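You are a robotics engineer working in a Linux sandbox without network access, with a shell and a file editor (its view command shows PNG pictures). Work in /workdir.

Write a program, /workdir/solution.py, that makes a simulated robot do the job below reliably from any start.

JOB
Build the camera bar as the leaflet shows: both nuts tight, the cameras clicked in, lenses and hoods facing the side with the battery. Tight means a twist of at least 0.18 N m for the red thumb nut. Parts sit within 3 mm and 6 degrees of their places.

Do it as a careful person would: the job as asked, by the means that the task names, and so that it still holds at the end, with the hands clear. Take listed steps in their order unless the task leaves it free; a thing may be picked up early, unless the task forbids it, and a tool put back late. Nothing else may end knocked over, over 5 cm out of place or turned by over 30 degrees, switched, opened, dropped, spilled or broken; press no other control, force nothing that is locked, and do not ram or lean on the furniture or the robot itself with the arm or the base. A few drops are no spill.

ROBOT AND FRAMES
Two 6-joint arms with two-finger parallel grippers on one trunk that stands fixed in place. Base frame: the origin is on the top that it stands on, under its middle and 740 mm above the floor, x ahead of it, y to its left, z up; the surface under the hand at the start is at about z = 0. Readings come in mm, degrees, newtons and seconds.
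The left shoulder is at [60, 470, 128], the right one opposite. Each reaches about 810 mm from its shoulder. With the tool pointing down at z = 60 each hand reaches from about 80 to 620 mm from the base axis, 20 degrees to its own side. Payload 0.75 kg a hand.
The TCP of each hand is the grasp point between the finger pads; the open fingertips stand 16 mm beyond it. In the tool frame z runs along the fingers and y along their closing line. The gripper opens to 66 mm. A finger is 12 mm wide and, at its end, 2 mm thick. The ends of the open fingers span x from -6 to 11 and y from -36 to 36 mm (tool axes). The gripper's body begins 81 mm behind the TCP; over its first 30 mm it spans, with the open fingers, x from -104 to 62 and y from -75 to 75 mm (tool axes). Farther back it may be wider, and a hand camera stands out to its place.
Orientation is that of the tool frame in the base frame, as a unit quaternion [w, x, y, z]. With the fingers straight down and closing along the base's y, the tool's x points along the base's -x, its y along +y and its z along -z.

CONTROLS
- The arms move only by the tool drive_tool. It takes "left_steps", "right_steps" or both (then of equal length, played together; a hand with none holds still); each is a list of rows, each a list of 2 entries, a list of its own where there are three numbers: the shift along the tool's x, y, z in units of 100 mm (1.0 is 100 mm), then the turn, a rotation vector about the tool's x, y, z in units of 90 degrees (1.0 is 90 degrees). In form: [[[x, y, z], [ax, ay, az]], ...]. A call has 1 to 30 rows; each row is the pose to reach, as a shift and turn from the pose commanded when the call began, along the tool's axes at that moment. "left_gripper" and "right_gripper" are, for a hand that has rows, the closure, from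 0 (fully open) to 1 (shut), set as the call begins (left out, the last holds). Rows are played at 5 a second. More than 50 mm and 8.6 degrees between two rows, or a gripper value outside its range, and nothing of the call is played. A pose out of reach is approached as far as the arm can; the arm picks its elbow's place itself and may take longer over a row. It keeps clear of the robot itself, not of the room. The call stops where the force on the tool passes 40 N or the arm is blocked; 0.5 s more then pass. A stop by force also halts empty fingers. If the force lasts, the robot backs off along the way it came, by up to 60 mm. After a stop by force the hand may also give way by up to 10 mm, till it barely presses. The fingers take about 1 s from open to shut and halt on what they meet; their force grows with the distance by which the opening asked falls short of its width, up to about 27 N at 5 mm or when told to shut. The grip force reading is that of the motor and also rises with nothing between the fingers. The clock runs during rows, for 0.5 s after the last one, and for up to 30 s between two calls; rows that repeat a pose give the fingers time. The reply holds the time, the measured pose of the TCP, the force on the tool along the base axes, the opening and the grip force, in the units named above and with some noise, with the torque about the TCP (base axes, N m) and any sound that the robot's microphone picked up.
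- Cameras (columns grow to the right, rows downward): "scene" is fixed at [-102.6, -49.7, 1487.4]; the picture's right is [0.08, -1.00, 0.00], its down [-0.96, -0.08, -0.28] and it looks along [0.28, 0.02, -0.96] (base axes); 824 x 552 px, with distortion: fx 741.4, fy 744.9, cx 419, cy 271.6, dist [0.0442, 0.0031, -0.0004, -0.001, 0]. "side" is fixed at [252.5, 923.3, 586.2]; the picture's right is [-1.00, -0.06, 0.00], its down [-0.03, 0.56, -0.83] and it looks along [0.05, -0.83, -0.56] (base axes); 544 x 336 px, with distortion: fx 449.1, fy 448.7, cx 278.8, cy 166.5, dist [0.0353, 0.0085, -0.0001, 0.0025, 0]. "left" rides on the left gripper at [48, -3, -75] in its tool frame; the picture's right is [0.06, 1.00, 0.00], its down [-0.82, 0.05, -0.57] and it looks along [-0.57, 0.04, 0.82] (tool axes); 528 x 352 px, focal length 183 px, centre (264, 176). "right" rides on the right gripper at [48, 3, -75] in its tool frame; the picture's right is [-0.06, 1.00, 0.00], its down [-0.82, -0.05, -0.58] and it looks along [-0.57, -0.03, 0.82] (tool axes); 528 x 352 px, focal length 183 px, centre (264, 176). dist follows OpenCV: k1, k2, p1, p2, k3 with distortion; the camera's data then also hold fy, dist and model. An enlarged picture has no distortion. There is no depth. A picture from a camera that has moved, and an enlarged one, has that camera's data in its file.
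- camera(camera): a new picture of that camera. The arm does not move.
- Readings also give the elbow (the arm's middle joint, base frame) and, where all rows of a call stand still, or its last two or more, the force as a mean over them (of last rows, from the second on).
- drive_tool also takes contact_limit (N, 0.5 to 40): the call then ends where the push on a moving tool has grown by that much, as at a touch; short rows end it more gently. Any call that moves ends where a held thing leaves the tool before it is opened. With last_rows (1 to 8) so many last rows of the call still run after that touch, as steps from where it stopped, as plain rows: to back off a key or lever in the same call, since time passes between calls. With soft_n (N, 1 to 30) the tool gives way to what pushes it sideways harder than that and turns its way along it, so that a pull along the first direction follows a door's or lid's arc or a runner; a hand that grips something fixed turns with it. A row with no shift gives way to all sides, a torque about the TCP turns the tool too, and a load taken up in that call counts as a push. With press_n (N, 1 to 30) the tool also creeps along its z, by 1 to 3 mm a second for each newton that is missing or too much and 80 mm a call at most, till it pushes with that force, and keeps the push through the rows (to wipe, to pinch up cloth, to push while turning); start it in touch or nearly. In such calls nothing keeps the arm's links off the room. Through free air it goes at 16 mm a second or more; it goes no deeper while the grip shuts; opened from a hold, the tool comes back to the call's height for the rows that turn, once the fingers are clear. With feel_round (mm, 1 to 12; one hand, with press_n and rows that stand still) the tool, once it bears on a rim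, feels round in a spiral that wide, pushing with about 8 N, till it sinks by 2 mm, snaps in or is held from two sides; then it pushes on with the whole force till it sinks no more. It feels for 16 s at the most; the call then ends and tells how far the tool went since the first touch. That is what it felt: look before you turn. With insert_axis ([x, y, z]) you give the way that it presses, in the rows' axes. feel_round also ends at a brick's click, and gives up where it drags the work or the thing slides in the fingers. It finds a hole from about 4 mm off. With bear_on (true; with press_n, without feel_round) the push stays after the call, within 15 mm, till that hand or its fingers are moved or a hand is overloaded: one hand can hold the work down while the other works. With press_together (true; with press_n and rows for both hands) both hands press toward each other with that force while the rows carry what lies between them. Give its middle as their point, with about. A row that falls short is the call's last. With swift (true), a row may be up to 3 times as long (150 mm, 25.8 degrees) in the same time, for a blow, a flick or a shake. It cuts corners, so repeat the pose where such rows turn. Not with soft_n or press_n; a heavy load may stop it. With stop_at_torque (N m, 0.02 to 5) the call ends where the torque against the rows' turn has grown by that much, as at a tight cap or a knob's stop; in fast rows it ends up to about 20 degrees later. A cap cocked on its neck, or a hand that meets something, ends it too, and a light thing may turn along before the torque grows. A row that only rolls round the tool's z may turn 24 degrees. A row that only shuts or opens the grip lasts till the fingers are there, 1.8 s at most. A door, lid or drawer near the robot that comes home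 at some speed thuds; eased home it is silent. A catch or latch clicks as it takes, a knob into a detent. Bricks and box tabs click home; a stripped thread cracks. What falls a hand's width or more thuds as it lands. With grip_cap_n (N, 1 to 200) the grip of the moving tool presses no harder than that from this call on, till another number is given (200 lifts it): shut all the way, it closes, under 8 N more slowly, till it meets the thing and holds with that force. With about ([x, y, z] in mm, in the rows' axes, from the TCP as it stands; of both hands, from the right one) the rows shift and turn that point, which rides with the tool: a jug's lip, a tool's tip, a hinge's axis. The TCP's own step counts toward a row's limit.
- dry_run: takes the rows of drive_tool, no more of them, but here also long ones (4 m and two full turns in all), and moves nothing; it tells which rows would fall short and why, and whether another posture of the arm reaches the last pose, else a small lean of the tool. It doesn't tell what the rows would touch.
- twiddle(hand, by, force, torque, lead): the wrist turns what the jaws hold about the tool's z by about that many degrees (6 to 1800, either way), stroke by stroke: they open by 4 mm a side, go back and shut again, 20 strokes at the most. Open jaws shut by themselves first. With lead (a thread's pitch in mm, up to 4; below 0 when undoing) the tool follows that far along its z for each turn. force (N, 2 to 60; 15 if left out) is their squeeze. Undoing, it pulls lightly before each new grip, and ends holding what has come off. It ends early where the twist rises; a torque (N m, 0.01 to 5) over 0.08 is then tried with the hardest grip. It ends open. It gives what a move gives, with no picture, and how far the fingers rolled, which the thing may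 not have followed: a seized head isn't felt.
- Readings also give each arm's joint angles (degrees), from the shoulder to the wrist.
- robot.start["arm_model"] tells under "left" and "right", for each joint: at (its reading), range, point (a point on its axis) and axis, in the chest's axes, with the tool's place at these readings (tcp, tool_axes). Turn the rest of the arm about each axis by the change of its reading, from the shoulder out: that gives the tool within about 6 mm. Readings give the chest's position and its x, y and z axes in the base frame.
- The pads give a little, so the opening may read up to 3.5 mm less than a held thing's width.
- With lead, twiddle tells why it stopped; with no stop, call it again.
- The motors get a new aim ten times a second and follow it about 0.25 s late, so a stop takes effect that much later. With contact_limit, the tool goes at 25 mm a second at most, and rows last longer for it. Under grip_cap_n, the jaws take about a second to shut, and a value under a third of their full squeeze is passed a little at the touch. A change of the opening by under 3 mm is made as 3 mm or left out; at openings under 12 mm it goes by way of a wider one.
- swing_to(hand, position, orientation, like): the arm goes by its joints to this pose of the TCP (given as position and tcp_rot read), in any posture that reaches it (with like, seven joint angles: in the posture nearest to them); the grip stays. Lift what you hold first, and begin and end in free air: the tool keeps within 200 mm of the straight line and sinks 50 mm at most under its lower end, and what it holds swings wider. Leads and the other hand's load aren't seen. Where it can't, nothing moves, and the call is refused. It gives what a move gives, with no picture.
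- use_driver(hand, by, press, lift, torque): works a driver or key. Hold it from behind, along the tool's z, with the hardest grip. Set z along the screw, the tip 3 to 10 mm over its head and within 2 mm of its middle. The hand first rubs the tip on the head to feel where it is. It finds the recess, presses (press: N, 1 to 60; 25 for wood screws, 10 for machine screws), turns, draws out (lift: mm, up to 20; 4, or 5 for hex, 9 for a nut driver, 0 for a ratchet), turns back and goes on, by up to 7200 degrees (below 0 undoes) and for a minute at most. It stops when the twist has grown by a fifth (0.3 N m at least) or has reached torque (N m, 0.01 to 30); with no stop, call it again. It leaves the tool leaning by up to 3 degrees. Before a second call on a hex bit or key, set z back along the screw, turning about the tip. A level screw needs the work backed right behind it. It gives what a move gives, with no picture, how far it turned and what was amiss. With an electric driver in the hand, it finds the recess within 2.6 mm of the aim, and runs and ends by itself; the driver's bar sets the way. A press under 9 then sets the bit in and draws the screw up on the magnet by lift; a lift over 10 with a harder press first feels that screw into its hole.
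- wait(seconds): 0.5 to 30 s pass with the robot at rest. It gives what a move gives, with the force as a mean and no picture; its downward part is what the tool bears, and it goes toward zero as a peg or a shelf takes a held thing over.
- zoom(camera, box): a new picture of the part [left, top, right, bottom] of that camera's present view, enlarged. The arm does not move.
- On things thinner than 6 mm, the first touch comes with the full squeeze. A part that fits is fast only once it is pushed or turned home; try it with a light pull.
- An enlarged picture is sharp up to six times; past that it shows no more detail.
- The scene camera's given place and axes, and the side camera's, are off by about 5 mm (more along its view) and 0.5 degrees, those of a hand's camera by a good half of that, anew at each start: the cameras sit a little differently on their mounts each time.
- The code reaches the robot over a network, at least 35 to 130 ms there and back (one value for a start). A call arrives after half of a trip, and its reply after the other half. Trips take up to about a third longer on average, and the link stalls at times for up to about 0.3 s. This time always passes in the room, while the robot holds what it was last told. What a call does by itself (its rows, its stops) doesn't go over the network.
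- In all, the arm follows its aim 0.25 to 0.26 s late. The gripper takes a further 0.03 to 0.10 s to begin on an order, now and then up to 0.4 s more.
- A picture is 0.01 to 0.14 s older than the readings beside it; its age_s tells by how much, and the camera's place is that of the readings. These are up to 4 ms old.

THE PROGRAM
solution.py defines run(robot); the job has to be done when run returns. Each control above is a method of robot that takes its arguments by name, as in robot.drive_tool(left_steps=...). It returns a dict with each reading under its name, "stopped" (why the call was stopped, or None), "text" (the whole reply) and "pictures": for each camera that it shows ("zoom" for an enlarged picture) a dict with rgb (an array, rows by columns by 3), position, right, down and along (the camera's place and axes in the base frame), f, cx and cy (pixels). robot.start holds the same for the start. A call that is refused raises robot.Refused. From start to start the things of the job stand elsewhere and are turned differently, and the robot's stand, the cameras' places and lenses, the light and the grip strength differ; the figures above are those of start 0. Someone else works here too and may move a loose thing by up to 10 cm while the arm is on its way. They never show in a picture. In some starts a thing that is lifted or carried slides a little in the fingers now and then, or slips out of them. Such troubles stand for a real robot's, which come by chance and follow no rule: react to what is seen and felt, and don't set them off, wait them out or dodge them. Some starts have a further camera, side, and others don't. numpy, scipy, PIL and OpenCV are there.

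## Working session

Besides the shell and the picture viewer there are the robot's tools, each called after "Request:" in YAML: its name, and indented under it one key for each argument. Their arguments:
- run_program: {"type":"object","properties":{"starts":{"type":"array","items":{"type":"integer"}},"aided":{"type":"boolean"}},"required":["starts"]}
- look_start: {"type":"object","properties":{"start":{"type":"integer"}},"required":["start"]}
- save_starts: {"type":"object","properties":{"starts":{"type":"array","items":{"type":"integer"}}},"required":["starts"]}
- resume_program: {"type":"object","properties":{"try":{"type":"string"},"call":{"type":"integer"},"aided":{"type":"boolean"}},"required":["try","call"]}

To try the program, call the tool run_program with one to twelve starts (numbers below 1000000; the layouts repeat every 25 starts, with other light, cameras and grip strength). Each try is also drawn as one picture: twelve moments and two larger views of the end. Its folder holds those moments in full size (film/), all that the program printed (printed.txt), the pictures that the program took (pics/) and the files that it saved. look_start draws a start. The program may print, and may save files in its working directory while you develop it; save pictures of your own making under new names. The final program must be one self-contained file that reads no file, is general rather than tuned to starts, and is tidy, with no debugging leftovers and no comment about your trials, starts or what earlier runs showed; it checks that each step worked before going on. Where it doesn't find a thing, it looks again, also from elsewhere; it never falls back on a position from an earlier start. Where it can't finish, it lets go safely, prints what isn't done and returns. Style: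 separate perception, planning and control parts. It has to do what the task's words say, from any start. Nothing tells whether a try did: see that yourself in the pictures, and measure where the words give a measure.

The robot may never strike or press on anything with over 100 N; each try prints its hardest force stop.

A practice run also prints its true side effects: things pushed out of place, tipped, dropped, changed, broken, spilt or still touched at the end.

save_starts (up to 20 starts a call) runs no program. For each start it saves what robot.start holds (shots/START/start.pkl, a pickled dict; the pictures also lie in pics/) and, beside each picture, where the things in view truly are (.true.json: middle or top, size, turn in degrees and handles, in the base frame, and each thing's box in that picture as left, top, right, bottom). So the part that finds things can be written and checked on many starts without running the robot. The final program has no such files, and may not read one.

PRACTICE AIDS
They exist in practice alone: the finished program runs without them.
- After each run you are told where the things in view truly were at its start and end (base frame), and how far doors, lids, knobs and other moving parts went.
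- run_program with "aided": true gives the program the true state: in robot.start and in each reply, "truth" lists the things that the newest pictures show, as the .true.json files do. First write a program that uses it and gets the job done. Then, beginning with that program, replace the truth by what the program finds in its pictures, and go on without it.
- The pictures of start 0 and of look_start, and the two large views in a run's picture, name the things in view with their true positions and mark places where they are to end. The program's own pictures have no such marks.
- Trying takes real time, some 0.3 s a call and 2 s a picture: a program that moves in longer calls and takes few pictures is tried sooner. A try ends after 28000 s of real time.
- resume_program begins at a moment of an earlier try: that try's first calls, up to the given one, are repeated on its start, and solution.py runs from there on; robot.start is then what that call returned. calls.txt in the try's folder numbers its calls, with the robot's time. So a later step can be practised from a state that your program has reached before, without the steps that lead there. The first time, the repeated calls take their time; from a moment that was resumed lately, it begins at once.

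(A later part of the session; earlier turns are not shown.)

```bash
cd /workdir && cat src/a_geometry.py src/b_parts.py
```

```text
"""Builds the camera bar with two arms.

Lengths are in mm, angles in degrees unless a name says otherwise, poses are 4 x 4 matrices.
The file has five parts: geometry, perception, planning, control and the job itself.
"""
import itertools

import cv2
import numpy as np
from scipy.spatial import ConvexHull
from scipy.spatial.transform import Rotation

HANDS = ("left", "right")
X, Y, Z = np.eye(3)


class Failure(Exception):
    """A step that could not be done."""


# ======================================================================================
# GEOMETRY: poses
# ======================================================================================

def unit(v):
    v = np.asarray(v, float)
    return v / np.maximum(np.linalg.norm(v, axis=-1, keepdims=True), 1e-12)


def shift(x=0.0, y=0.0, z=0.0):
    pose = np.eye(4)
    pose[:3, 3] = x, y, z
    return pose


def turn(axis, degrees):
    """A turn about the x (0), y (1) or z (2) axis."""
    c, s = np.cos(np.radians(degrees)), np.sin(np.radians(degrees))
    i, j = (axis + 1) % 3, (axis + 2) % 3
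    pose = np.eye(4)
    pose[i, i], pose[i, j], pose[j, i], pose[j, j] = c, -s, s, c
    return pose


def frame(rotation, position):
    pose = np.eye(4)
    pose[:3, :3], pose[:3, 3] = rotation, position
    return pose


def inverse(pose):
    return frame(pose[:3, :3].T, -pose[:3, :3].T @ pose[:3, 3])


def apply(pose, points):
    return np.asarray(points, float) @ pose[:3, :3].T + pose[:3, 3]


def rotation_vector(matrix):
    return np.degrees(Rotation.from_matrix(matrix[:3, :3]).as_rotvec())


def nudged(pose, twist):
    """The pose shifted by twist[:3] and turned about its origin by twist[3:], in its parent's axes."""
    spin = cv2.Rodrigues(np.radians(np.asarray(twist[3:], float)))[0]
    return frame(spin @ pose[:3, :3], pose[:3, 3] + twist[:3])


def twist_between(a, b):
    """The twist for which nudged(a, twist) is b."""
    return np.r_[b[:3, 3] - a[:3, 3], rotation_vector(b[:3, :3] @ a[:3, :3].T)]


def gap_between(a, b):
    """Distance and angle between two poses."""
    twist = twist_between(a, b)
    return np.linalg.norm(twist[:3]), np.linalg.norm(twist[3:])


def yaw_of(pose):
    return np.degrees(np.arctan2(pose[1, 0], pose[0, 0]))


def tilt_between(a, b):
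    """The angle between two directions."""
    return np.degrees(np.arccos(np.clip(unit(a) @ unit(b), -1.0, 1.0)))


# ======================================================================================
# GEOMETRY: shapes
# ======================================================================================

class Shape:
    """A rigid thing: convex solids, which hide and obstruct, and the edges that a picture shows.

    An edge runs from a to b between the faces with the outward normals n1 and n2. A rounded edge
    is given by the axis of its rounding and the radius; one without normals is a rod.
    """

    def __init__(self):
        self.solids, self.corners, self._edges, self._table = [], [], [], None

    def solid(self, points):
        points = np.asarray(points, float)
        planes = ConvexHull(points).equations
        self.solids.append(planes[np.unique(planes.round(4), axis=0, return_index=True)[1]])
        self.corners.append(points)
        return self

    def edge(self, a, b, n1, n2, radius=0.0, weight=1.0):
        self._edges.append(np.r_[a, b, n1, n2, radius, weight])
        return self

    def block(self, low, high):
        return self.solid(list(itertools.product(*zip(low, high))))

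    def outline(self, low, high, radius=0.0, corner=0.0, inward=False, top=1.0, sides=1.0, bottom=0.5):
        """The edges of a box, or of a box-shaped hole; corner is the radius of its upright edges."""
        low, high = np.array(low, float), np.array(high, float)
        sign = -1.0 if inward else 1.0
        corner = max(corner, radius)
        for axis in range(3):
            i, j = [k for k in range(3) if k != axis]
            for si, sj in itertools.product((-1, 1), repeat=2):
                weight = sides if axis == 2 else top if sj > 0 else bottom
                if not weight:
                    continue
                rounding = corner if axis == 2 else radius
                a, b = low.copy(), high.copy()
                a[axis] += radius if axis == 2 else corner
                b[axis] -= radius if axis == 2 else corner
                a[i] = b[i] = (high[i] if si > 0 else low[i]) - sign * si * rounding
                a[j] = b[j] = (high[j] if sj > 0 else low[j]) - (sign if axis == 2 else 1) * sj * rounding
                n2 = np.eye(3)[j] * (sign * sj if axis == 2 else 1 if inward else sj)
                self.edge(a, b, np.eye(3)[i] * sign * si, n2, rounding, weight)
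        return self

    def box(self, low, high, radius=0.0, corner=0.0, **weights):
        inset = 0.3 * np.array([max(corner, radius), max(corner, radius), radius])
        self.block(np.add(low, inset), np.subtract(high, inset))
        return self.outline(low, high, radius, corner, **weights)

    def fence(self, middle, inner, outer, z0, z1, radius=0.0, corner=0.0, bottom=0.5):
        """Four walls round an opening; inner and outer are their half sizes."""
        (x, y), (a, b), (c, d) = middle, inner, outer
        c0, d0 = c - 0.3 * corner, d - 0.3 * corner
        for s in (-1, 1):
            self.block((x + s * a, y - d0, z0), (x + s * c0, y + d0, z1))
            self.block((x - c0, y + s * b, z0), (x + c0, y + s * d0, z1))
        self.outline((x - c, y - d, z0), (x + c, y + d, z1), radius, corner, bottom=bottom)
        return self.outline((x - a, y - b, z0), (x + a, y + b, z1), inward=True, sides=0, bottom=0.5)

    def ring(self, middle, radius, normal=Z, inward=False, weight=1.0, count=12):
        normal = np.asarray(normal, float)
        u = unit(np.cross(normal, X if abs(normal[0]) < 0.9 else Y))
        v = np.cross(normal, u)
        half = radius * np.pi / count * 0.8
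        for angle in np.arange(count) * 2 * np.pi / count:
            out = np.cos(angle) * u + np.sin(angle) * v
            along, point = np.cross(normal, out) * half, middle + radius * out
            self.edge(point - along, point + along, -out if inward else out, normal, 0.0, weight)
        return self

    def rod(self, x, y, radius, z0, z1, weight=1.0):
        angles = np.arange(8) * np.pi / 4
        self.solid([(x + 0.97 * radius * np.cos(a), y + 0.97 * radius * np.sin(a), z)
                    for a in angles for z in (z0, z1)])
        return self.edge((x, y, z0), (x, y, z1), (0, 0, 0), (0, 0, 0), radius, weight)

    @property
    def edges(self):
        if self._table is None:
            self._table = np.array(self._edges).reshape(-1, 14)
        return self._table

    @property
    def points(self):
        return np.vstack(self.corners)

    def hides(self, eye, points):
        """Which of the points cannot be seen from the eye; both are in the shape's frame."""
        hidden = np.zeros(len(points), bool)
        rays = points - eye
        for planes in self.solids:
            start = planes[:, :3] @ eye + planes[:, 3]
            slope = rays @ planes[:, :3].T
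            slope[np.abs(slope) < 1e-9] = 1e-9
            reach = -start / slope
            enter = np.where(slope < 0, reach, 0.0).max(axis=1)
            leave = np.where(slope > 0, reach, 1.0).min(axis=1)
            hidden |= np.maximum(enter, 0.0) < np.minimum(leave, 1.0)
        return hidden

    def distance(self, points):
        """A lower bound of each point's distance from the shape, below zero inside."""
        return np.min([(points @ p[:, :3].T + p[:, 3]).max(axis=1) for p in self.solids], axis=0)


# ======================================================================================
# GEOMETRY: the arms
# ======================================================================================

class Kinematics:
    """One arm: waist, shoulder, elbow, forearm roll, wrist pitch and tool roll."""

    UPPER_ARM, FOREARM, HAND = np.array([59.55, 0.0, 300.0]), 300.0, 199.7
    LINK_TO_TOOL = np.array([[0.0, 0.0, 1.0], [0.0, 1.0, 0.0], [-1.0, 0.0, 0.0]])
    LOW = np.array([-150.0, -60.0, 22.0, -110.0, 8.0, -166.0])
    HIGH = np.array([150.0, 66.0, 160.0, 110.0, 119.0, 166.0])

    def __init__(self, hand, start):
        model = start["arm_model"][hand]
        self.hand = hand
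        self.shoulder = np.array(start["chest position"]).round() + model["point"][1]
        sense = np.sign(model["axis"][0][2])
        self.senses = np.array([sense, 1, 1, sense, 1, sense])

    def joints(self, reading):
        return np.array(reading[self.hand + "_joint angles"])[[0, 1, 3, 4, 5, 6]] * self.senses

    @staticmethod
    def _spin(axis, degrees):
        c, s = np.cos(np.radians(degrees)), np.sin(np.radians(degrees))
        i, j = (axis + 1) % 3, (axis + 2) % 3
        matrix = np.zeros(np.shape(degrees) + (3, 3))
        matrix[..., axis, axis] = 1
        matrix[..., i, i], matrix[..., i, j], matrix[..., j, i], matrix[..., j, j] = c, -s, s, c
        return matrix

    def links(self, q):
        """The upper arm's knee, the elbow, the wrist and the tool's pose, for any array of joint angles."""
        q = np.asarray(q, float)
        axes = self._spin(2, q[..., 0]) @ self._spin(1, q[..., 1])
        knee, elbow = self.shoulder + axes[..., 2] * self.UPPER_ARM[2], self.shoulder + axes @ self.UPPER_ARM
        axes = axes @ self._spin(1, q[..., 2] - 90)
        wrist = elbow + axes[..., 0] * self.FOREARM
        axes = axes @ self._spin(0, q[..., 3]) @ self._spin(1, q[..., 4]) @ self._spin(0, q[..., 5]) @ self.LINK_TO_TOOL
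        tool = np.zeros(q.shape[:-1] + (4, 4))
        tool[..., :3, :3], tool[..., :3, 3], tool[..., 3, 3] = axes, wrist + axes[..., 2] * self.HAND, 1
        return knee, elbow, wrist, tool

    def forward(self, q):
        return self.links(q)[3]

    def solve(self, tool):
        """The joint angles for any array of tool poses; a pose beyond reach gives a stretched elbow."""
        wrist = tool[..., :3, 3] - tool[..., :3, 2] * self.HAND - self.shoulder
        upper, fore = np.linalg.norm(self.UPPER_ARM), self.FOREARM
        crook = np.degrees(np.arctan2(self.UPPER_ARM[0], self.UPPER_ARM[2]))
        span = np.clip(np.linalg.norm(wrist, axis=-1), 20.0, upper + fore - 1e-6)
        rise = np.degrees(np.arctan2(wrist[..., 2], np.hypot(wrist[..., 0], wrist[..., 1])))
        waist = np.degrees(np.arctan2(wrist[..., 1], wrist[..., 0]))
        shoulder = 90 - rise - crook - np.degrees(np.arccos((upper ** 2 + span ** 2 - fore ** 2) / (2 * upper * span)))
        elbow = 180 + crook - np.degrees(np.arccos((upper ** 2 + fore ** 2 - span ** 2) / (2 * upper * fore)))
        forearm = self._spin(2, waist) @ self._spin(1, shoulder + elbow - 90)
        m = np.swapaxes(forearm, -1, -2) @ tool[..., :3, :3] @ self.LINK_TO_TOOL.T
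        hand = np.degrees([np.arctan2(m[..., 1, 0], -m[..., 2, 0]), np.arccos(np.clip(m[..., 0, 0], -1, 1)),
                           np.arctan2(m[..., 0, 1], m[..., 0, 2])])
        return np.stack([waist, shoulder, elbow, *hand], axis=-1)

    def room(self, q):
        """How many degrees the tightest joint has left; below zero where the pose is not to be used."""
        return np.minimum(q - self.LOW, self.HIGH - q).min(axis=-1)


# ======================================================================================
# GEOMETRY: the parts, with z up as they are built in, x along the rail and -y to the front
# ======================================================================================

def foot_shape():
    shape = Shape().box((-125, -66, 0), (125, 66, 14), radius=1.6, corner=8.4)
    for x in STUD_X:
        shape.fence((x, RAIL_Y), (10.6, 10.6), (15.3, 15.3), 14, 40, 0.5, 1.7)
    shape.fence((-60, -30), (50.9, 14.9), (53.55, 17.55), 14, 28, 0.1, 1.0)
    return shape.fence((60, -28), (45.9, 25.9), (48.55, 28.55), 14, 24, 0.1, 1.0)


def upright_shape():
    shape = Shape().box((-10, -10, 0), (10, 10, 100), radius=0.3)
    return shape.rod(0, 0, 2.95, 100, 125.3).ring(np.array([0, 0, 126.0]), 2.3, count=8)


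def rail_shape():
    shape = Shape().box((-134, -18, 0), (134, 18, 12), corner=4)
    for x in PEG_X:
        shape.box((x - 6.9, -6.9, 12), (x + 6.9, 6.9, 21), radius=0.3)
    for x in STUD_X:
        shape.ring(np.array([x, 0, 12.0]), 3.4, inward=True, count=8).ring(np.array([x, 0, 0.0]), 3.4, -Z, True, count=8)
    return shape


def nut_shape():
    shape = Shape().rod(0, 0, 12.8, 6, 14).rod(0, 0, 7.5, 0, 6, weight=0.5)
    shape.ring(np.array([0, 0, 15.0]), 11.9, weight=0.6).ring(np.array([0, 0, 6.0]), 12.7, -Z, weight=0.6)
    shape.ring(np.array([0, 0, 15.0]), 3.1, inward=True, count=8, weight=2).ring(np.zeros(3), 7.5, -Z, weight=0.5)
    return shape.ring(np.zeros(3), 3.1, -Z, True, count=8, weight=2)


def cradle_shape():
    shape = Shape().outline((-29.4, -17.4, 0), (29.4, 17.4, 20), radius=0.3, corner=2.2)
    for low, high in (((26.8, -16.8, 0), (28.8, 16.8, 20)), ((-28.8, 14.75, 0), (28.8, 16.8, 20)),
                      ((7.45, -16.8, 0), (28.8, 16.8, 11)), ((-28.8, 7.45, 0), (28.8, 16.8, 11))):
        shape.block(low, high).block(np.multiply(low, (-1, -1, 1)), np.multiply(high, (-1, -1, 1)))
    shape.outline((-26.8, -14.75, 11), (26.8, 14.75, 20), inward=True, sides=0)
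    shape.outline((-7.45, -7.45, 0), (7.45, 7.45, 11), inward=True, sides=0, bottom=0)
    for side in (X, -X, Y, -Y):
        along = np.cross(Z, side)
        shape.edge(7.45 * (side - along), 7.45 * (side + along), -side, -Z)
    return shape


def camera_shape(lenses=True):
    shape = Shape().box((-26, -14, 0), (26, 14, 62), radius=4.5, bottom=1.0)
    for x, z, radius in LENSES if lenses else ():
        shape.ring(np.array([x, -14.3, z]), radius - 1.0, -Y, inward=True, weight=1.5)
    return shape


def hood_shape():
    a, b, wall, roof = 29.4, 24.75, 2.5, 24.8
    shape = Shape().box((-a, -b, roof), (a, b, 27), bottom=0, sides=0).block((-a, b - wall, 0), (a, b, roof))
    shape.edge((wall - a, -b, roof), (a - wall, -b, roof), -Y, -Z).edge((-a, b, 0), (a, b, 0), Y, -Z)
    shape.edge((wall - a, b - wall, 0), (a - wall, b - wall, 0), -Y, -Z)
    for side in (-1, 1):
        outer, inner = side * a, side * (a - wall)
        shape.block((outer, -b, 0), (inner, b, roof))
        shape.edge((outer, -b, 0), (outer, b, 0), side * X, -Z).edge((inner, -b, 0), (inner, b - wall, 0), -side * X, -Z)
        shape.edge((outer, -b, 0), (outer, -b, 27), side * X, -Y).edge((outer, b, 0), (outer, b, 27), side * X, Y)
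        shape.edge((inner, -b, 0), (inner, -b, roof), -side * X, -Y)
    return shape


def tray_shape():
    return Shape().fence((0, 0), (134, 139), (139, 144), 0, 12, radius=1.5, corner=6, bottom=0.5)


def finger_shape(opening):
    """Both fingers in the tool's frame, a little larger than they are, for what they hide."""
    shape = Shape()
    outline = [(-6.5, 17.5, -1.2, 3.5), (10, 17.5, -1.2, 3.5), (-22, -25, 2, 23), (22, -25, 2, 23),
               (-32, -50, 4, 29), (31, -48, 4, 29), (-24, -72, 4, 29), (24, -72, 4, 29)]
    for side in (-1, 1):
        shape.solid([(x, side * (opening / 2 + y), z) for x, z, *faces in outline for y in faces])
    return shape


RAIL_Y, STUD_X, PEG_X = 36.0, (-56.0, 56.0), (-110.0, 0.0, 110.0)
LENSES = ((-7.0, 36.0, 10.0), (13.0, 44.0, 5.5), (13.0, 30.0, 5.5))
HALF_TURN = [np.eye(4), turn(2, 180)]
QUARTER_TURNS = [turn(2, angle) for angle in (0, 90, 180, 270)]
LYING = {"up": np.eye(4), "front": turn(0, 90), "back": turn(0, -90), "over": turn(0, 180),
         "left": turn(1, -90), "right": turn(1, 90)}


class Kind:
    """A kind of part: its looks, the turns that leave it the same, how it can lie and where it is gripped.

    grips lists (closing axis, width, points between the pads); rests names the usual way to lie first.
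    """

    def __init__(self, name, shape, colour, count, symmetries, rests, grips=()):
        self.name, self.shape, self.colour, self.count = name, shape, colour, count
        self.symmetries, self.grips = symmetries, grips
        self.low, self.high = shape.points.min(axis=0), shape.points.max(axis=0)
        self.middle = (self.low + self.high) / 2
        self.rests = {name: self._rest(LYING[name]) for name in rests}

    def _rest(self, lying):
        """The part's pose on the level z = 0 with its middle over the origin."""
        edges = self.shape.edges
        lowest = min((apply(lying, edges[:, k:k + 3])[:, 2] - edges[:, 12] * edges[:, 6:9].any(axis=1)).min()
                     for k in (0, 3))
        x, y, _ = apply(lying, self.middle)
        return shift(-x, -y, -lowest) @ lying

    def resting(self, rest, x, y, z, yaw):
        return shift(x, y, z) @ turn(2, yaw) @ self.rests[rest]

    def rest_of(self, pose):
        """The name of the rest that is nearest to the pose."""
        return max(self.rests, key=lambda name: max(self.rests[name][2, :3] @ (pose @ s)[2, :3] for s in self.symmetries))


FOOT = Kind("foot", foot_shape(), "grey", 1, [np.eye(4)], ["up"])
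TRAY = Kind("tray", tray_shape(), "cork", 2, HALF_TURN, ["up"])
UPRIGHT = Kind("upright", upright_shape(), "metal", 2, QUARTER_TURNS, ["up", "front"],
               [(axis, 20.0, [(0, 0, 84), (0, 0, 66)]) for axis in (0, 1)])
RAIL = Kind("rail", rail_shape(), "dark", 1, HALF_TURN, ["up", "front", "over"],
            [(1, 36.0, [(0, 0, 9), (0, 0, 11)])])
NUT = Kind("nut", nut_shape(), "red", 2, [turn(2, angle) for angle in range(0, 360, 30)], ["up", "over", "front"],
           [(1, 25.5, [(0, 0, 12.5), (0, 0, 9)])])
CRADLE = Kind("cradle", cradle_shape(), "dark", 3, HALF_TURN, ["up", "over", "front", "left"],
              [(1, 34.8, [(0, 0, 12), (0, 0, 8)]), (0, 58.8, [(0, 0, 12), (0, 0, 8)])])
CAMERA = Kind("camera", camera_shape(), "white", 3, [np.eye(4)], ["front", "up", "over", "back", "left", "right"],
              [(0, 52.0, [(0, 0, 46), (0, 0, 31), (0, 0, 16)]), (1, 28.0, [(0, 0, 48), (0, 0, 31), (0, 0, 14)])])
HOOD = Kind("hood", hood_shape(), "orange", 3, [np.eye(4)], ["up", "over", "back", "left", "right", "front"],
            [(0, 58.8, [(0, 4, 17), (0, 4, 11)])])
BATTERY = Kind("battery", Shape().box((-50, -14, 0), (50, 14, 64), radius=4.8), "blue", 1, HALF_TURN,
               ["up", "front", "left"], [(1, 28.0, [(0, 0, 54), (0, 0, 46)])])
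RECORDER = Kind("recorder", Shape().box((-45, -25, 0), (45, 25, 28), radius=2.5), "green", 1, HALF_TURN,
                ["up", "front"], [(1, 50.0, [(0, 0, 23), (0, 0, 19)])])
PARTS = [UPRIGHT, RAIL, NUT, CRADLE, CAMERA, HOOD, BATTERY, RECORDER]

# The leaflet's steps in their order: the kind of part and its place in the foot's frame.
STEPS = ([(UPRIGHT, shift(x, RAIL_Y, 14)) for x in STUD_X] + [(RAIL, shift(0, RAIL_Y, 114))]
         + [(NUT, shift(x, RAIL_Y, 126)) for x in STUD_X] + [(CRADLE, shift(x, RAIL_Y, 126)) for x in PEG_X]
         + [(CAMERA, shift(x, RAIL_Y, 137)) for x in PEG_X] + [(HOOD, shift(x, RAIL_Y - 7.6, 174.3)) for x in PEG_X]
         + [(RECORDER, shift(60, -28, 14)), (BATTERY, shift(-60, -30, 14))])
```

```bash
cd /workdir && cat src/c_vision.py src/d_calibration.py src/k_arm.py
```

```text
# ======================================================================================
# PERCEPTION: pictures and the edges in them
# ======================================================================================

class View:
    """One picture without distortion, with the camera's pose as it is read and as it is believed."""

    def __init__(self, picture):
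        rgb = np.ascontiguousarray(picture["rgb"])
        self.focal = np.array([picture["f"], picture.get("fy", picture["f"])], float)
        self.centre = np.array([picture["cx"], picture["cy"]], float) - 0.5
        if np.any(picture.get("dist", 0)):
            matrix = np.array([[self.focal[0], 0, self.centre[0]], [0, self.focal[1], self.centre[1]], [0, 0, 1]])
            rgb = cv2.undistort(rgb, matrix, np.array(picture["dist"], float))
        self.rgb = rgb
        self.image = cv2.GaussianBlur(rgb.astype(np.float32), (0, 0), 0.6)
        self.size = np.array(rgb.shape[1::-1])
        axes = np.column_stack([picture["right"], picture["down"], picture["along"]])
        self.read = frame(Rotation.from_matrix(axes).as_matrix(), picture["position"])
        self.pose = self.read
        self.blockers = []

    def project(self, points):
        local = apply(inverse(self.pose), points)
        depth = np.maximum(local[..., 2:], 1e-3)
        return local[..., :2] / depth * self.focal + self.centre, local[..., 2]

    def inside(self, pixels, margin=0):
        return np.all((pixels >= margin) & (pixels <= self.size - 1 - margin), axis=-1)

    def rays(self, pixels):
        flat = (np.asarray(pixels, float) - self.centre) / self.focal
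        return np.concatenate([flat, np.ones_like(flat[..., :1])], axis=-1) @ self.pose[:3, :3].T

    def on_level(self, pixels, z):
        """Where the pixels' rays meet the level z."""
        rays, eye = self.rays(pixels), self.pose[:3, 3]
        return eye + rays * ((z - eye[2]) / rays[..., 2:])

    def hidden(self, points, others):
        """Which points are behind one of the (shape, pose) pairs or behind the view's own blockers."""
        hidden = np.zeros(len(points), bool)
        for shape, pose in itertools.chain(others, self.blockers):
            back = inverse(pose)
            hidden |= shape.hides(apply(back, self.pose[:3, 3]), apply(back, points))
        return hidden

    def sample(self, pixels, image=None):
        pixels = np.asarray(pixels, np.float32)
        flat = pixels.reshape(-1, 2)
        padded = np.resize(flat, (-(-len(flat) // 1024) * 1024, 2)).reshape(-1, 1024, 2)
        image = self.image if image is None else image
        values = cv2.remap(image, padded, None, cv2.INTER_LINEAR, borderMode=cv2.BORDER_REPLICATE)
        return values.reshape((-1,) + image.shape[2:])[:len(flat)].reshape(pixels.shape[:-1] + image.shape[2:])


class Contour:
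    """Short pieces of the edges that a view shows of a shape at a pose."""

    def __init__(self, view, shape, pose, others=(), spacing=11.0):
        table = shape.edges
        ends = [view.project(apply(pose, table[:, k:k + 3])) for k in (0, 3)]
        near = np.maximum(np.minimum(ends[0][1], ends[1][1]), 25.0)
        length = np.linalg.norm(table[:, 3:6] - table[:, :3], axis=1)
        span = np.minimum(np.linalg.norm(ends[1][0] - ends[0][0], axis=1), 2 * length * view.focal[0] / near)
        counts = np.clip(np.round(span / spacing), 1, 80).astype(int)
        index = np.repeat(np.arange(len(table)), counts)
        share = (np.concatenate([np.arange(n) for n in counts]) + 0.5) / counts[index]
        self.index, self.share = index, share
        eye = apply(inverse(pose), view.pose[:3, 3])
        points, outward, weight = self.locate(table, eye)
        step = (table[index, 3:6] - table[index, :3]) / counts[index, None] * 0.4
        pixels, depth = view.project(apply(pose, points))
        keep = (weight > 0) & (depth > 20) & view.inside(pixels, 3)
        for offset in (-1, 1):
            probe = (points + 0.35 * outward + offset * step)[keep]
            keep[keep] = ~(shape.hides(eye, probe) | view.hidden(apply(pose, probe), others))
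        half = (view.project(apply(pose, points + step))[0] - view.project(apply(pose, points - step))[0]) / 2
        size = np.linalg.norm(half, axis=1)
        keep &= size > 0.3
        self.index, self.share, self.points = index[keep], share[keep], points[keep]
        self.pixels, self.half = pixels[keep], half[keep]
        self.normal = unit(self.half[:, ::-1] * (1, -1))
        self.weight = weight[keep] * np.minimum(size[keep] / (0.4 * spacing), 1.0)
        self.offsets = self.strengths = None

    def locate(self, table, eye):
        """The pieces' middles as the eye sees them, the way out of the shape there, and their weights."""
        row = table[self.index]
        along = unit(row[:, 3:6] - row[:, :3])
        axis = row[:, :3] + self.share[:, None] * (row[:, 3:6] - row[:, :3])
        n1, n2, radius = row[:, 6:9], row[:, 9:12], row[:, 12]
        sight = eye - axis
        rod = ~n1.any(axis=1)
        seen1, seen2 = (n1 * sight).sum(1) > radius, (n2 * sight).sum(1) > radius
        across = sight - along * (sight * along).sum(1, keepdims=True)
        side = unit(np.cross(along, across))
        side *= np.where(rod, np.where(np.arange(len(row)) % 2, 1, -1), np.sign((side * (n1 + n2)).sum(1)))[:, None]
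        lean = np.clip(radius / np.maximum(np.linalg.norm(across, axis=1), 1e-6), 0, 0.9)[:, None]
        tangent = side * np.sqrt(1 - lean ** 2) + unit(across) * lean
        crease = (seen1 & seen2) | ((radius == 0) & ~rod)
        outward = np.where(crease[:, None], unit(n1 + n2), tangent)
        weight = row[:, 13] * (rod | seen1 | seen2) / np.where(crease, 1 + radius ** 2, 1)
        return axis + radius[:, None] * outward, outward, weight

    def search(self, view, reach, keep=3):
        """Finds the few strongest steps of colour across each piece, within reach pixels."""
        steps = np.arange(-reach - 1.5, reach + 1.6, 0.75)
        lines = self.pixels[:, None] + np.linspace(-1, 1, 5)[:, None] * self.half[:, None]
        profile = view.sample(lines[:, :, None] + steps[:, None] * self.normal[:, None, None]).mean(axis=1)
        change = profile[:, 2:] - profile[:, :-2]
        grey = change.mean(axis=2, keepdims=True)
        slope = np.sqrt(grey[..., 0] ** 2 + 1.5 * ((change - grey) ** 2).sum(axis=2))
        before, here, after = slope[:, :-2], slope[:, 1:-1], slope[:, 2:]
        where = steps[2:-2] + 0.75 * 0.5 * (before - after) / np.minimum(before - 2 * here + after, -1e-6)
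        contrast = here / (np.sqrt(profile[:, 2:-2].mean(axis=2) + 10.0) * 0.9)
        strength = np.where((here > before) & (here >= after), contrast ** 2 / (1 + contrast ** 2), 0.0)
        best = np.argsort(-strength, axis=1)[:, :keep]
        self.strengths = np.take_along_axis(strength, best, 1)
        self.offsets = np.where(self.strengths > 0, np.take_along_axis(where, best, 1), 1e3)
        return self

    def match(self, view, pose, blur):
        """How far each piece lies from its step in pixels, and how sure that match is (0 to 1)."""
        moved = ((view.project(apply(pose, self.points))[0] - self.pixels) * self.normal).sum(1)
        apart = self.offsets - moved[:, None]
        odds = self.strengths * np.exp(-0.5 * (apart / blur) ** 2)
        total = odds.sum(1)
        return (odds * apart).sum(1) / (total + 1e-12), total / (total + 0.12)

    def rows(self, view, pose, pivot):
        """How the pieces move across their edges, in pixels, with a twist of the shape about the pivot."""
        world = apply(pose, self.points)
        local = apply(inverse(view.pose), world)
        scaled = self.normal * view.focal / local[:, 2:]
        gradient = np.column_stack([scaled, -(scaled * local[:, :2]).sum(1) / local[:, 2]]) @ view.pose[:3, :3].T
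        return np.hstack([gradient, np.radians(np.cross(world - pivot, gradient))])


class EdgeMap:
    """How strong an edge of each of eight directions is near each pixel of a view."""

    def __init__(self, view, slack):
        image = cv2.GaussianBlur(view.image, (0, 0), 0.3 + 0.15 * slack)
        grey = image.mean(axis=2, keepdims=True)
        channels = np.concatenate([grey, 1.2 * (image - grey)], axis=2)
        scale = (1.0 + 0.15 * slack) / (np.sqrt(grey + 10.0) * 0.9 * 8 / 1.5)
        gx, gy = (cv2.Sobel(channels, cv2.CV_32F, *order) * scale for order in ((1, 0), (0, 1)))
        xx, xy, yy = (cv2.GaussianBlur((a * b).sum(axis=2), (0, 0), 0.8) for a, b in ((gx, gx), (gx, gy), (gy, gy)))
        disc = cv2.getStructuringElement(cv2.MORPH_ELLIPSE, (2 * int(slack) + 1,) * 2)
        layers = []
        for angle in np.arange(8) * np.pi / 8:
            c, s = np.cos(angle), np.sin(angle)
            across, along = c * c * xx + 2 * c * s * xy + s * s * yy, s * s * xx - 2 * c * s * xy + c * c * yy
            energy = np.maximum(across - 4 * along, 0)
            layer = cv2.GaussianBlur(cv2.dilate(energy / (1.5 + energy), disc), (0, 0), 0.3 + 0.4 * slack)
            layers.append(layer - 0.5 * cv2.blur(layer, (8 * int(slack) + 9,) * 2))
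        self.layers = np.pad(np.stack(layers).astype(np.float32), ((0, 0), (1, 1), (1, 1)))

    def score(self, pixels, normals, weights):
        """The mean response of pieces at pixels (placings, pieces, 2) with these normals and weights."""
        layer = np.round(np.arctan2(normals[..., 1], normals[..., 0]) * 8 / np.pi).astype(int) % 8
        u = np.clip(np.round(pixels[..., 0]).astype(int) + 1, 0, self.layers.shape[2] - 1)
        v = np.clip(np.round(pixels[..., 1]).astype(int) + 1, 0, self.layers.shape[1] - 1)
        return self.layers[layer, v, u] @ weights / weights.sum()


def likely_poses(view, shape, pose, covariance, others=(), count=6, slack=3):
    """Tries many poses drawn from the covariance of a twist and returns the few that suit the edges best."""
    contour = Contour(view, shape, pose, others)
    if len(contour.points) < 5:
        return [pose]
    random = np.random.default_rng(0)
    chosen = random.permutation(len(contour.points))[:140]
    values, vectors = np.linalg.eigh(covariance)
    draws = random.standard_normal((12000, 6)) * 1.3
    twists = draws @ (vectors * np.sqrt(np.maximum(values, 0))).T
    spins = Rotation.from_rotvec(twists[:, 3:], degrees=True).as_matrix()
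    world = (contour.points[chosen] @ pose[:3, :3].T) @ spins.transpose(0, 2, 1) + (pose[:3, 3] + twists[:, :3])[:, None]
    pixels = view.project(world)[0]
    scores = EdgeMap(view, slack).score(pixels, contour.normal[chosen], contour.weight[chosen])
    found = []
    for k in np.argsort(-scores)[:400]:
        if all(np.abs(pixels[k] - pixels[j]).mean() > 0.7 * slack for j in found):
            found.append(k)
            if len(found) == count:
                break
    return [nudged(pose, twists[k]) for k in found]


# ======================================================================================
# PERCEPTION: where the hands and the cameras truly are
# ======================================================================================

class Calibration:
    """Estimates the joints' offsets and the cameras' mounts from sightings of the foot."""

    SLICES = {"left": slice(0, 12), "right": slice(12, 24), "scene": slice(24, 30), "foot": slice(30, 33)}
    ARM_SPREAD = [1.5, 0.5, 0.5, 2.5, 2.5, 3.5, 3.5, 3.5, 4.0, 0.25, 0.25, 0.25]
    SPREAD = np.array(ARM_SPREAD * 2 + [5.0, 5.0, 10.0, 0.5, 0.5, 0.5] + [30.0, 30.0, 5.0])
    JITTER = np.diag([0.25, 0.25, 0.4, 0.08, 0.08, 0.06]) ** 2

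    def __init__(self, kinematics):
        self.kinematics = kinematics
        self.values, self.covariance = np.zeros(len(self.SPREAD)), np.diag(self.SPREAD ** 2)
        self.foot_guess, self.sightings = np.eye(4), []

    def offsets(self, hand):
        return self.values[self.SLICES[hand]][:6]

    def correction(self, hand, joints, values=None):
        """What turns a pose on the hand as it is read into the true one."""
        offsets = (self.values if values is None else values)[self.SLICES[hand]][:6]
        true, read = self.kinematics[hand].forward([joints + offsets, joints])
        return true @ inverse(read)

    def camera(self, view, values=None):
        own = (self.values if values is None else values)[self.SLICES[view.camera]]
        if view.camera == "scene":
            return nudged(view.read, own)
        return self.correction(view.camera, view.joints, values) @ view.read @ nudged(np.eye(4), own[6:])

    def foot(self, values=None):
        x, y, yaw = (self.values if values is None else values)[self.SLICES["foot"]]
        return nudged(self.foot_guess, np.array([x, y, 0, 0, 0, yaw]))

    def _seen(self, view, values):
        return view.read @ inverse(self.camera(view, values)) @ self.foot(values)

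    def _jacobian(self, view):
        here = self._seen(view, self.values)
        jacobian = np.zeros((6, len(self.values)))
        for k in itertools.chain(*(range(s.start, s.stop) for s in (self.SLICES[view.camera], self.SLICES["foot"]))):
            moved = self.values.copy()
            moved[k] += 0.01
            jacobian[:, k] = twist_between(here, self._seen(view, moved)) / 0.01
        return here, jacobian

    def foot_doubt(self, view):
        """The covariance of the twist by which the foot may seem to be off in this view."""
        jacobian = self._jacobian(view)[1]
        return jacobian @ self.covariance @ jacobian.T + 4 * self.JITTER

    def add(self, view, foot, information):
        """Takes in the pose at which the view shows the foot, with the information matrix of its twist."""
        weight = np.linalg.inv(np.linalg.inv(information) + self.JITTER)
        self.sightings.append((view, view.read @ inverse(view.pose) @ foot, weight))
        for _ in range(4):
            normal, pull = np.diag(self.SPREAD ** -2), -self.values / self.SPREAD ** 2
            for seen_in, seen, weight in self.sightings:
                expected, jacobian = self._jacobian(seen_in)
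                miss = twist_between(expected, seen)
                trust = weight / (1 + miss @ weight @ miss / 40)
                normal, pull = normal + jacobian.T @ trust @ jacobian, pull + jacobian.T @ trust @ miss
            self.covariance = np.linalg.inv(normal)
            self.values = self.values + self.covariance @ pull


# ======================================================================================
# CONTROL: the robot and its arms
# ======================================================================================

class Link:
    """Calls the robot and keeps its latest readings."""

    def __init__(self, robot):
        self.robot, self.reading = robot, robot.start

    def call(self, control, **arguments):
        reply = getattr(self.robot, control)(**arguments)
        if "left_position" in reply:
            self.reading = reply
        return reply


class Arm:
    """Moves one arm to true poses, allowing for its joints' offsets and for their friction."""

    OPEN = 66.0
    FRICTION = np.array([0.15, 0.85, 0.45, 0.1, 0.25, 0.25])
    STILL = np.array([0.015, 0.03, 0.03, 0.06, 0.06, 0.1])

    def __init__(self, hand, link, calibration):
        self.hand, self.link, self.calibration = hand, link, calibration
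        self.kinematics = calibration.kinematics[hand]
        self.mount = inverse(self.read_pose) @ View(link.reading["pictures"][hand]).read
        self.aim = self.read_pose
        self.lag = np.array([-self.FRICTION, self.FRICTION])

    def value(self, name):
        return self.link.reading[f"{self.hand}_{name}"]

    @property
    def read_pose(self):
        return frame(Rotation.from_quat(np.roll(self.value("tcp_rot"), -1)).as_matrix(), self.value("position"))

    @property
    def read_joints(self):
        rounded, fine = self.kinematics.joints(self.link.reading), self.kinematics.solve(self.read_pose)
        return fine if np.abs(fine - rounded).max() < 1.0 else rounded

    @property
    def joints(self):
        return self.read_joints + self.calibration.offsets(self.hand)

    @property
    def pose(self):
        return self.calibration.correction(self.hand, self.read_joints) @ self.read_pose

    @property
    def force(self):
        return np.array(self.value("wrist_force"))

    def play(self, poses, opening=None, **options):
        """Commands these poses, as they would be read, one to a row; tells why it stopped, if it did."""
        if opening is not None:
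            options[self.hand + "_gripper"] = float(np.clip(1 - opening / self.OPEN, 0, 1))
        for first in range(0, len(poses), 24):
            batch = poses[first:first + 24]
            steps = [inverse(self.aim) @ pose for pose in batch]
            rows = [[(step[:3, 3] / 100).tolist(), (rotation_vector(step) / 90).tolist()] for step in steps]
            reply = self.link.call("drive_tool", **{self.hand + "_steps": rows}, **options)
            self.aim = self.read_pose if reply["stopped"] else batch[-1]
            if reply["stopped"]:
                return reply["stopped"]
        return None

    def rows(self, aims, pace, rest=1):
        """Poses through the aims for the joints, at most pace mm apart, with a gentle start and end."""
        aims = np.vstack([self.kinematics.solve(self.aim), aims])
        fine = np.vstack([np.linspace(a, b, 20, endpoint=False) for a, b in zip(aims, aims[1:])] + [aims[-1:]])
        poses = self.kinematics.forward(fine)
        shifts = np.linalg.norm(np.diff(poses[:, :3, 3], axis=0), axis=1)
        turns = Rotation.from_matrix(poses[1:, :3, :3] @ poses[:-1, :3, :3].transpose(0, 2, 1)).magnitude()
        length = np.r_[0, np.cumsum(np.maximum(shifts / pace, np.degrees(turns) / min(7.5, pace / 4)) + 1e-9)]
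        count = int(np.ceil(length[-1]))
        strides = np.minimum(1, 0.4 * np.minimum(np.arange(count + 2) + 1, np.arange(count + 2)[::-1] + 1))
        marks = np.cumsum(strides) / strides.sum() * length[-1] if count > 1 else length[-1:]
        joints = np.column_stack([np.interp(marks, length, column) for column in fine.T])
        return list(self.kinematics.forward(joints[list(range(len(joints))) + [-1] * rest]))

    def follow(self, path, pace=36.0, opening=None, **options):
        """Goes through true joint angles, with each joint's aim set ahead by its friction."""
        path = np.vstack([self.joints, path]) - self.calibration.offsets(self.hand)
        before, aims = path[0], [self.kinematics.solve(self.aim)]
        for a, b in zip(path, path[1:]):
            lag = np.where(b > a, self.lag[1], self.lag[0])
            moving = np.abs(b - a) > self.STILL
            aims += [np.where(moving, a + lag, aims[-1]), np.where(moving, b + lag, aims[-1])]
        stopped = self.play(self.rows(aims[1:], pace, rest=2), opening, **options)
        if not stopped:
            self.learn_lag(before if len(path) == 2 else path[-2], path[-1])
        return stopped

    def learn_lag(self, before, goal):
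        """Notes how far behind its aim each joint has come to rest after its last move."""
        joints = self.read_joints
        lag = self.kinematics.solve(self.aim) - joints
        for k in np.flatnonzero(np.abs(goal - before) > self.STILL):
            way = int(goal[k] > before[k])
            change = np.clip(lag[k] - self.lag[way, k], -1.0, 1.0)
            self.lag[way, k] += 0.8 * change
            if abs(goal[k] - before[k]) > 5:
                self.lag[1 - way, k] = self.lag[way, k] + (2 - 4 * way) * self.FRICTION[k]

    def line(self, target, pace=12.0, **options):
        """Goes straight to a true pose."""
        start = self.pose
        twist = twist_between(start, target)
        count = int(max(np.linalg.norm(twist[:3]) / 15, np.linalg.norm(twist[3:]) / 5)) + 1
        poses = np.array([nudged(start, twist * (k + 1) / count) for k in range(count)])
        return self.follow(self.kinematics.solve(poses), pace, **options)

    def settle(self, target, point=(0.0, 0.0, 0.0), across=0.35, along=1.0, axis=Z, tries=7):
        """Corrects the hand till its point is at the target's, within these limits across and along the axis."""
        for _ in range(tries):
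            miss = apply(target, point) - apply(self.pose, point)
            if (abs(miss @ axis) < along and np.linalg.norm(np.cross(miss, axis)) < across
                    and gap_between(target, self.pose)[1] < across + 0.1):
                return True
            if self.line(target):
                break
        return False

    def grip(self, opening, force=200.0):
        """Opens or shuts the fingers where they are, and tells their opening."""
        self.play([self.aim] * 4, opening, grip_cap_n=force)
        return self.value("width")

    def swing(self, joints):
        """Goes by the joints to true joint angles; the aim is exactly known afterwards."""
        pose = self.kinematics.forward(joints - self.calibration.offsets(self.hand))
        quaternion = np.roll(Rotation.from_matrix(pose[:3, :3]).as_quat(), 1)
        reply = self.link.call("swing_to", hand=self.hand, position=pose[:3, 3].tolist(), orientation=quaternion.tolist())
        self.aim = self.read_pose if reply["stopped"] else pose
        return reply["stopped"]
```

```bash
cd /workdir && cat dev/parts0.py dev/util.py dev/mont.py dev/e5.py; cat dev/t8.py; nproc; free -g; python3 -c "import cv2,scipy,numpy;print(cv2.__version__,scipy.__version__,numpy.__version__)"
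```

```text
def foot_shape(p):
    s=Shape()
    s.box((-125,-66,0),(125,66,p['t']),radius=p['r'],corner=p['c'])
    for x in(-p['sx'],p['sx']): s.fence((x,p['sy']),(p['si'],)*2,(p['so'],)*2,p['t'],p['sz'],radius=p['sr'],corner=p['sc'])
    s.fence((p['bx'],p['by']),(p['ba'],p['bb']),(p['ba']+p['w'],p['bb']+p['w']),p['t'],p['bz'],radius=p['pr'],corner=p['pc'])
    s.fence((p['rx'],p['ry']),(p['ra'],p['rb']),(p['ra']+p['w'],p['rb']+p['w']),p['t'],p['rz'],radius=p['pr'],corner=p['pc'])
    return s
FP=dict(t=14,r=1.0,c=9,sx=55,sy=37,si=10.4,so=15.3,sz=40,sr=0.7,sc=1.5,bx=-56,by=-30,ba=50.5,bb=14.5,w=3,bz=26,pr=0.4,pc=1,rx=62,ry=-28,ra=45.5,rb=25.5,rz=24)
def fitpose(view,shape,pose,sig=(30,30,30,8,8,8),reaches=(10,6,3,2),others=()):
    p0=pose
    for reach in reaches:
        c=Contour(view,shape,pose,others).search(view,reach)
        if len(c.points)<6: return pose,0,c,None
        for blur in (reach*.6,reach*.45,reach*.35,reach*.3):
            e,w=c.match(view,pose,blur); J=c.rows(view,pose,pose[:3,3]); W=w*c.weight/max(blur,0.5)**2
            P=np.diag(1/np.array(sig,float)**2); H=J.T@(J*W[:,None])+P
            pose=nudged(pose,np.linalg.solve(H,J.T@(W*e)-P@twist_between(p0,pose)))
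    c=Contour(view,shape,pose,others).search(view,2); e,w=c.match(view,pose,0.7)
    return pose,(w*c.weight).sum()/max(c.weight.sum(),1e-9),c,H
def fitdims(make,params,free,views,poses,others=None,reaches=(6,4,3,2,2),sig=3.0,blur=0.3):
    """joint fit of dims and one pose per view"""
    params=dict(params); p0=dict(params); poses=list(poses)
    for reach in reaches:
        sh=make(params); alt=[make({**params,k:params[k]+0.01}).edges for k in free]
        n=len(free); H=np.eye(n)/sig**2; g=np.array([(p0[k]-params[k])/sig**2 for k in free]); keep=[]
        for i,v in enumerate(views):
            c=Contour(v,sh,poses[i],others[i] if others else ()).search(v,reach); b=max(0.6,reach*blur)
            e,w=c.match(v,poses[i],b); J=c.rows(v,poses[i],poses[i][:3,3]); W=w*c.weight/b**2
            eye=apply(inverse(poses[i]),v.pose[:3,3])
            D=np.column_stack([(((c.locate(t,eye)[0]-c.points)/0.01)@poses[i][:3,:3].T*J[:,:3]).sum(1) for t in alt])
            A=J.T@(J*W[:,None])+np.eye(6)*1e-2; B=J.T@(D*W[:,None]); a=J.T@(W*e); Ai=np.linalg.inv(A)
            H+=D.T@(D*W[:,None])-B.T@Ai@B; g+=D.T@(W*e)-B.T@Ai@a; keep.append((Ai,B,a))
        d=np.linalg.solve(H,g)
        for k,x in zip(free,d): params[k]+=x
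        poses=[nudged(P,Ai@(a-B@d)) for P,(Ai,B,a) in zip(poses,keep)]
    return params,poses,dict(zip(free,np.sqrt(np.diag(np.linalg.inv(H)))))
def finger0(w=66):
    s=Shape()
    for k in(-1,1):
        s.solid([(x,k*(w/2+y),z) for x,y,z in [(-7,-3,19),(9,-3,19),(-7,5,19),(9,5,19),(-36,-3,-58),(36,-3,-58),(-36,24,-58),(36,24,-58),(-36,-3,-80),(30,-3,-80),(-36,24,-80),(30,24,-80)]])
    return s
def toolpose(r,h):
    q=r[h+'_tcp_rot']; return frame(Rotation.from_quat([q[1],q[2],q[3],q[0]]).as_matrix(),r[h+'_position'])
def campics(run):
    """(hand, view, last reading) for the hand pictures of a run"""
    log=pickle.load(open(f'/workdir/runs/{run}/log.pkl','rb')); files=sorted(f for f in glob.glob(f'/workdir/runs/{run}/pics/*.png') if '/000_' not in f)
    out=[];last=None;k=0
    for name,kw,d,_,cmd in log:
        if 'left_position' in d: last=d
        if name in('camera','zoom'):
            if kw['camera'] in('left','right'):
                v=View(pic(files[k])); h=kw['camera']; v.blockers=[(finger0(last[h+'_width']),toolpose(last,h))]; v.file=files[k]; out.append((h,v,last,cmd[h],name))
            k+=1
    return out
FP.update(t=14,sx=56,sy=36,si=10.6,so=15.3,sz=40,bx=-60,by=-30,ba=50.9,bb=14.9,w=2.65,rx=60,ry=-28,ra=45.9,rb=25.9,rz=24,bz=28,r=1.6,sr=0.5,pr=0.1,c=8.4,sc=1.7)
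def coarse(v,sh,T,rd,h):
    tool=toolpose(rd,h); c=tool[:3,3]-200*tool[:3,2]; d=T[:3,3]-c
    G=np.eye(6); G[:3,3:]=np.radians(np.cross(np.eye(3),d).T)
    C=G@np.diag([5,5,5,2.5,2.5,2.5])**2@G.T; gz=np.r_[np.radians(np.cross(tool[:3,2],d)),tool[:3,2]]; C+=np.outer(gz,gz)*9
    return max((fitpose(v,sh,P,reaches=(5,3,2,2)) for P in likely_poses(v,sh,T,C,count=12)),key=lambda t:t[1])
START=pickle.load(open('/workdir/shots/0/start.pkl','rb')); KIN={h:Kinematics(h,START) for h in HANDS}
def prep(c,cal):
    h,v,rd=c[:3]; v.camera=h; v.joints=KIN[h].joints(rd); v.pose=cal.camera(v); v.tool=cal.correction(h,v.joints)@toolpose(rd,h); v.blockers=[(finger0(rd[h+'_width']),v.tool)]; return v
import json, pickle, glob, sys, os
import numpy as np, cv2
np.set_printoptions(precision=2,suppress=True,linewidth=170)
def loadsrc(*names):
    g={}
    for f in sorted(glob.glob('/workdir/src/*.py')):
        if not names or os.path.basename(f)[0] in names: exec(compile(open(f).read(),f,'exec'),g)
    return g
def pic(path):
    d=json.load(open(path[:-4]+'.json')); d['rgb']=cv2.imread(path)[:,:,::-1].copy(); return d
def overlay(view,contours,scale=2,gamma=0.6,cols=((0,255,0),(255,0,255),(0,255,255),(255,128,0))):
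    im=cv2.resize((255*(view.rgb[:,:,::-1]/255.)**gamma).astype(np.uint8),None,fx=scale,fy=scale,interpolation=cv2.INTER_CUBIC)
    for k,c in enumerate(contours):
        for p,h in zip(c.pixels,c.half):
            a=((p-h*0.6+0.5)*scale-0.5)*16; b=((p+h*0.6+0.5)*scale-0.5)*16
            cv2.line(im,tuple(int(x) for x in a),tuple(int(x) for x in b),cols[k%len(cols)],1,cv2.LINE_AA,4)
    return im
import cv2, numpy as np, sys, glob
def mont(files,out,cols=3,size=(528,352),gamma=1.0):
    L=[]
    for f in files:
        im=cv2.imread(f) if isinstance(f,str) else f
        im=cv2.resize(im,size,interpolation=cv2.INTER_AREA)
        if gamma!=1: im=(255*(im/255.)**gamma).astype(np.uint8)
        if isinstance(f,str): cv2.putText(im,f.split('/')[-1][:-4],(3,12),0,0.45,(0,255,255),1)
        L.append(im)
    while len(L)%cols: L.append(np.zeros_like(L[0]))
    cv2.imwrite(out,np.vstack([np.hstack(L[i:i+cols]) for i in range(0,len(L),cols)]))
if __name__=='__main__':
    mont(sys.argv[3:],'/workdir/pics/v.png',int(sys.argv[1]),gamma=float(sys.argv[2]))
import pickle
def dn(p,yaw=0,tilt=0): return shift(*p)@turn(2,yaw)@turn(1,180-tilt)
def run(robot):
    np.set_printoptions(precision=2,suppress=True,linewidth=170)
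    link=Link(robot); cal=Calibration({h:Kinematics(h,robot.start) for h in HANDS}); arms={h:Arm(h,link,cal) for h in HANDS}
    f=open('out.txt','w')
    for h,s in(('left',1),('right',-1)):
        a=arms[h]; a.swing(a.joints); print(a.follow([[-8*s,-5,35,0,30,0]]),a.joints,file=f)
    v=View(link.call('camera',camera='scene')['pictures']['scene'])
    P=np.stack(np.meshgrid(np.arange(-50,740,20),np.arange(-660,640,20),[0]),-1).reshape(-1,3); px,d=v.project(P); px=px[v.inside(px)]
    zoom=np.clip(np.median(d)/v.focal[0]/0.7,1.5,4); size=v.size/zoom; lo,hi=px.min(0),px.max(0)
    n=np.ceil((hi-lo-size)/(size-130/0.7/zoom)).astype(int)+1
    for u in np.linspace(lo[0],hi[0]-size[0],n[0]):
        for w in np.linspace(lo[1],hi[1]-size[1],n[1]):
            if (np.abs(px-[u,w]-size/2)<size*0.4).all(1).any(): link.call('zoom',camera='scene',box=[int(u),int(w),int(u+size[0]),int(w+size[1])])
    if robot.start['left_position'][0]==324.4:
        a=arms['right']; rng=np.random.default_rng(0)
        for p in ([300,-250,150],[300,-30,180],[200,-200,80],[280,-20,160]):
            T=dn(p,rng.uniform(-60,90),10); a.follow([a.kinematics.solve(shift(0,0,40)@T)])
            for k in range(6):
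                T2=shift(*rng.uniform(-3,3,2),-5*k+20)@T; out=[]
                for it in range(5):
                    a.line(T2); out.append(twist_between(T2,a.pose))
                print(' '.join('%.2f/%.1f/%.2f'%(np.hypot(*o[:2]),o[2],np.linalg.norm(o[3:])) for o in out),file=f)
            print(a.lag,file=f); a.line(shift(0,0,50)@T)
    f.close()
from util import *
g=loadsrc(); globals().update(g); exec(open('/workdir/dev/parts0.py').read())
from mont import mont
sh=foot_shape(FP); out={}
for run,(x,y,a),idx in (('005_start0',(366,-39,3),[6,7,8]),('007_start5',(321,-50,-93),[*range(10),*range(33,39)])):
    cp=campics(run); cp=cp[4:] if run[2]=='7' else cp
    cal=Calibration(KIN); cal.foot_guess=shift(x,y,0)@turn(2,a); cal.SPREAD=cal.SPREAD.copy(); cal.SPREAD[30:]=.4
    if run[2]=='5':
        cp6=campics('006_start0'); res=pickle.load(open('calib.pkl','rb'))
        for c in cp6[::3]:
            v=prep(c,cal); r=res[v.file]; v.pose=v.read; cal.add(v,r[5],r[7])
    for i in idx:
        v=prep(cp[2*i],cal); z=prep(cp[2*i+1],cal); T=cal.foot()
        b=max((fitpose(v,sh,P,reaches=(5,3,2,2)) for P in likely_poses(v,sh,T,cal.foot_doubt(v))),key=lambda t:t[1]); b2=fitpose(z,sh,b[0],reaches=(6,4,3,2),sig=(2,2,2,1,1,1))
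        print(v.camera,'%.2f %.2f'%(b[1],b2[1]),twist_between(T,b2[0]),twist_between(b[0],b2[0]))
        cal.add(z,b2[0],b2[3])
    print(cal.values); print(np.sqrt(np.diag(cal.covariance))); out[run]=cal.values
pickle.dump(out,open('calvals.pkl','wb'))
2
               total        used        free      shared  buff/cache   available
Mem:               3           0           3           0           0           3
Swap:              0           0           0
4.12.0 1.16.1 2.3.5
```

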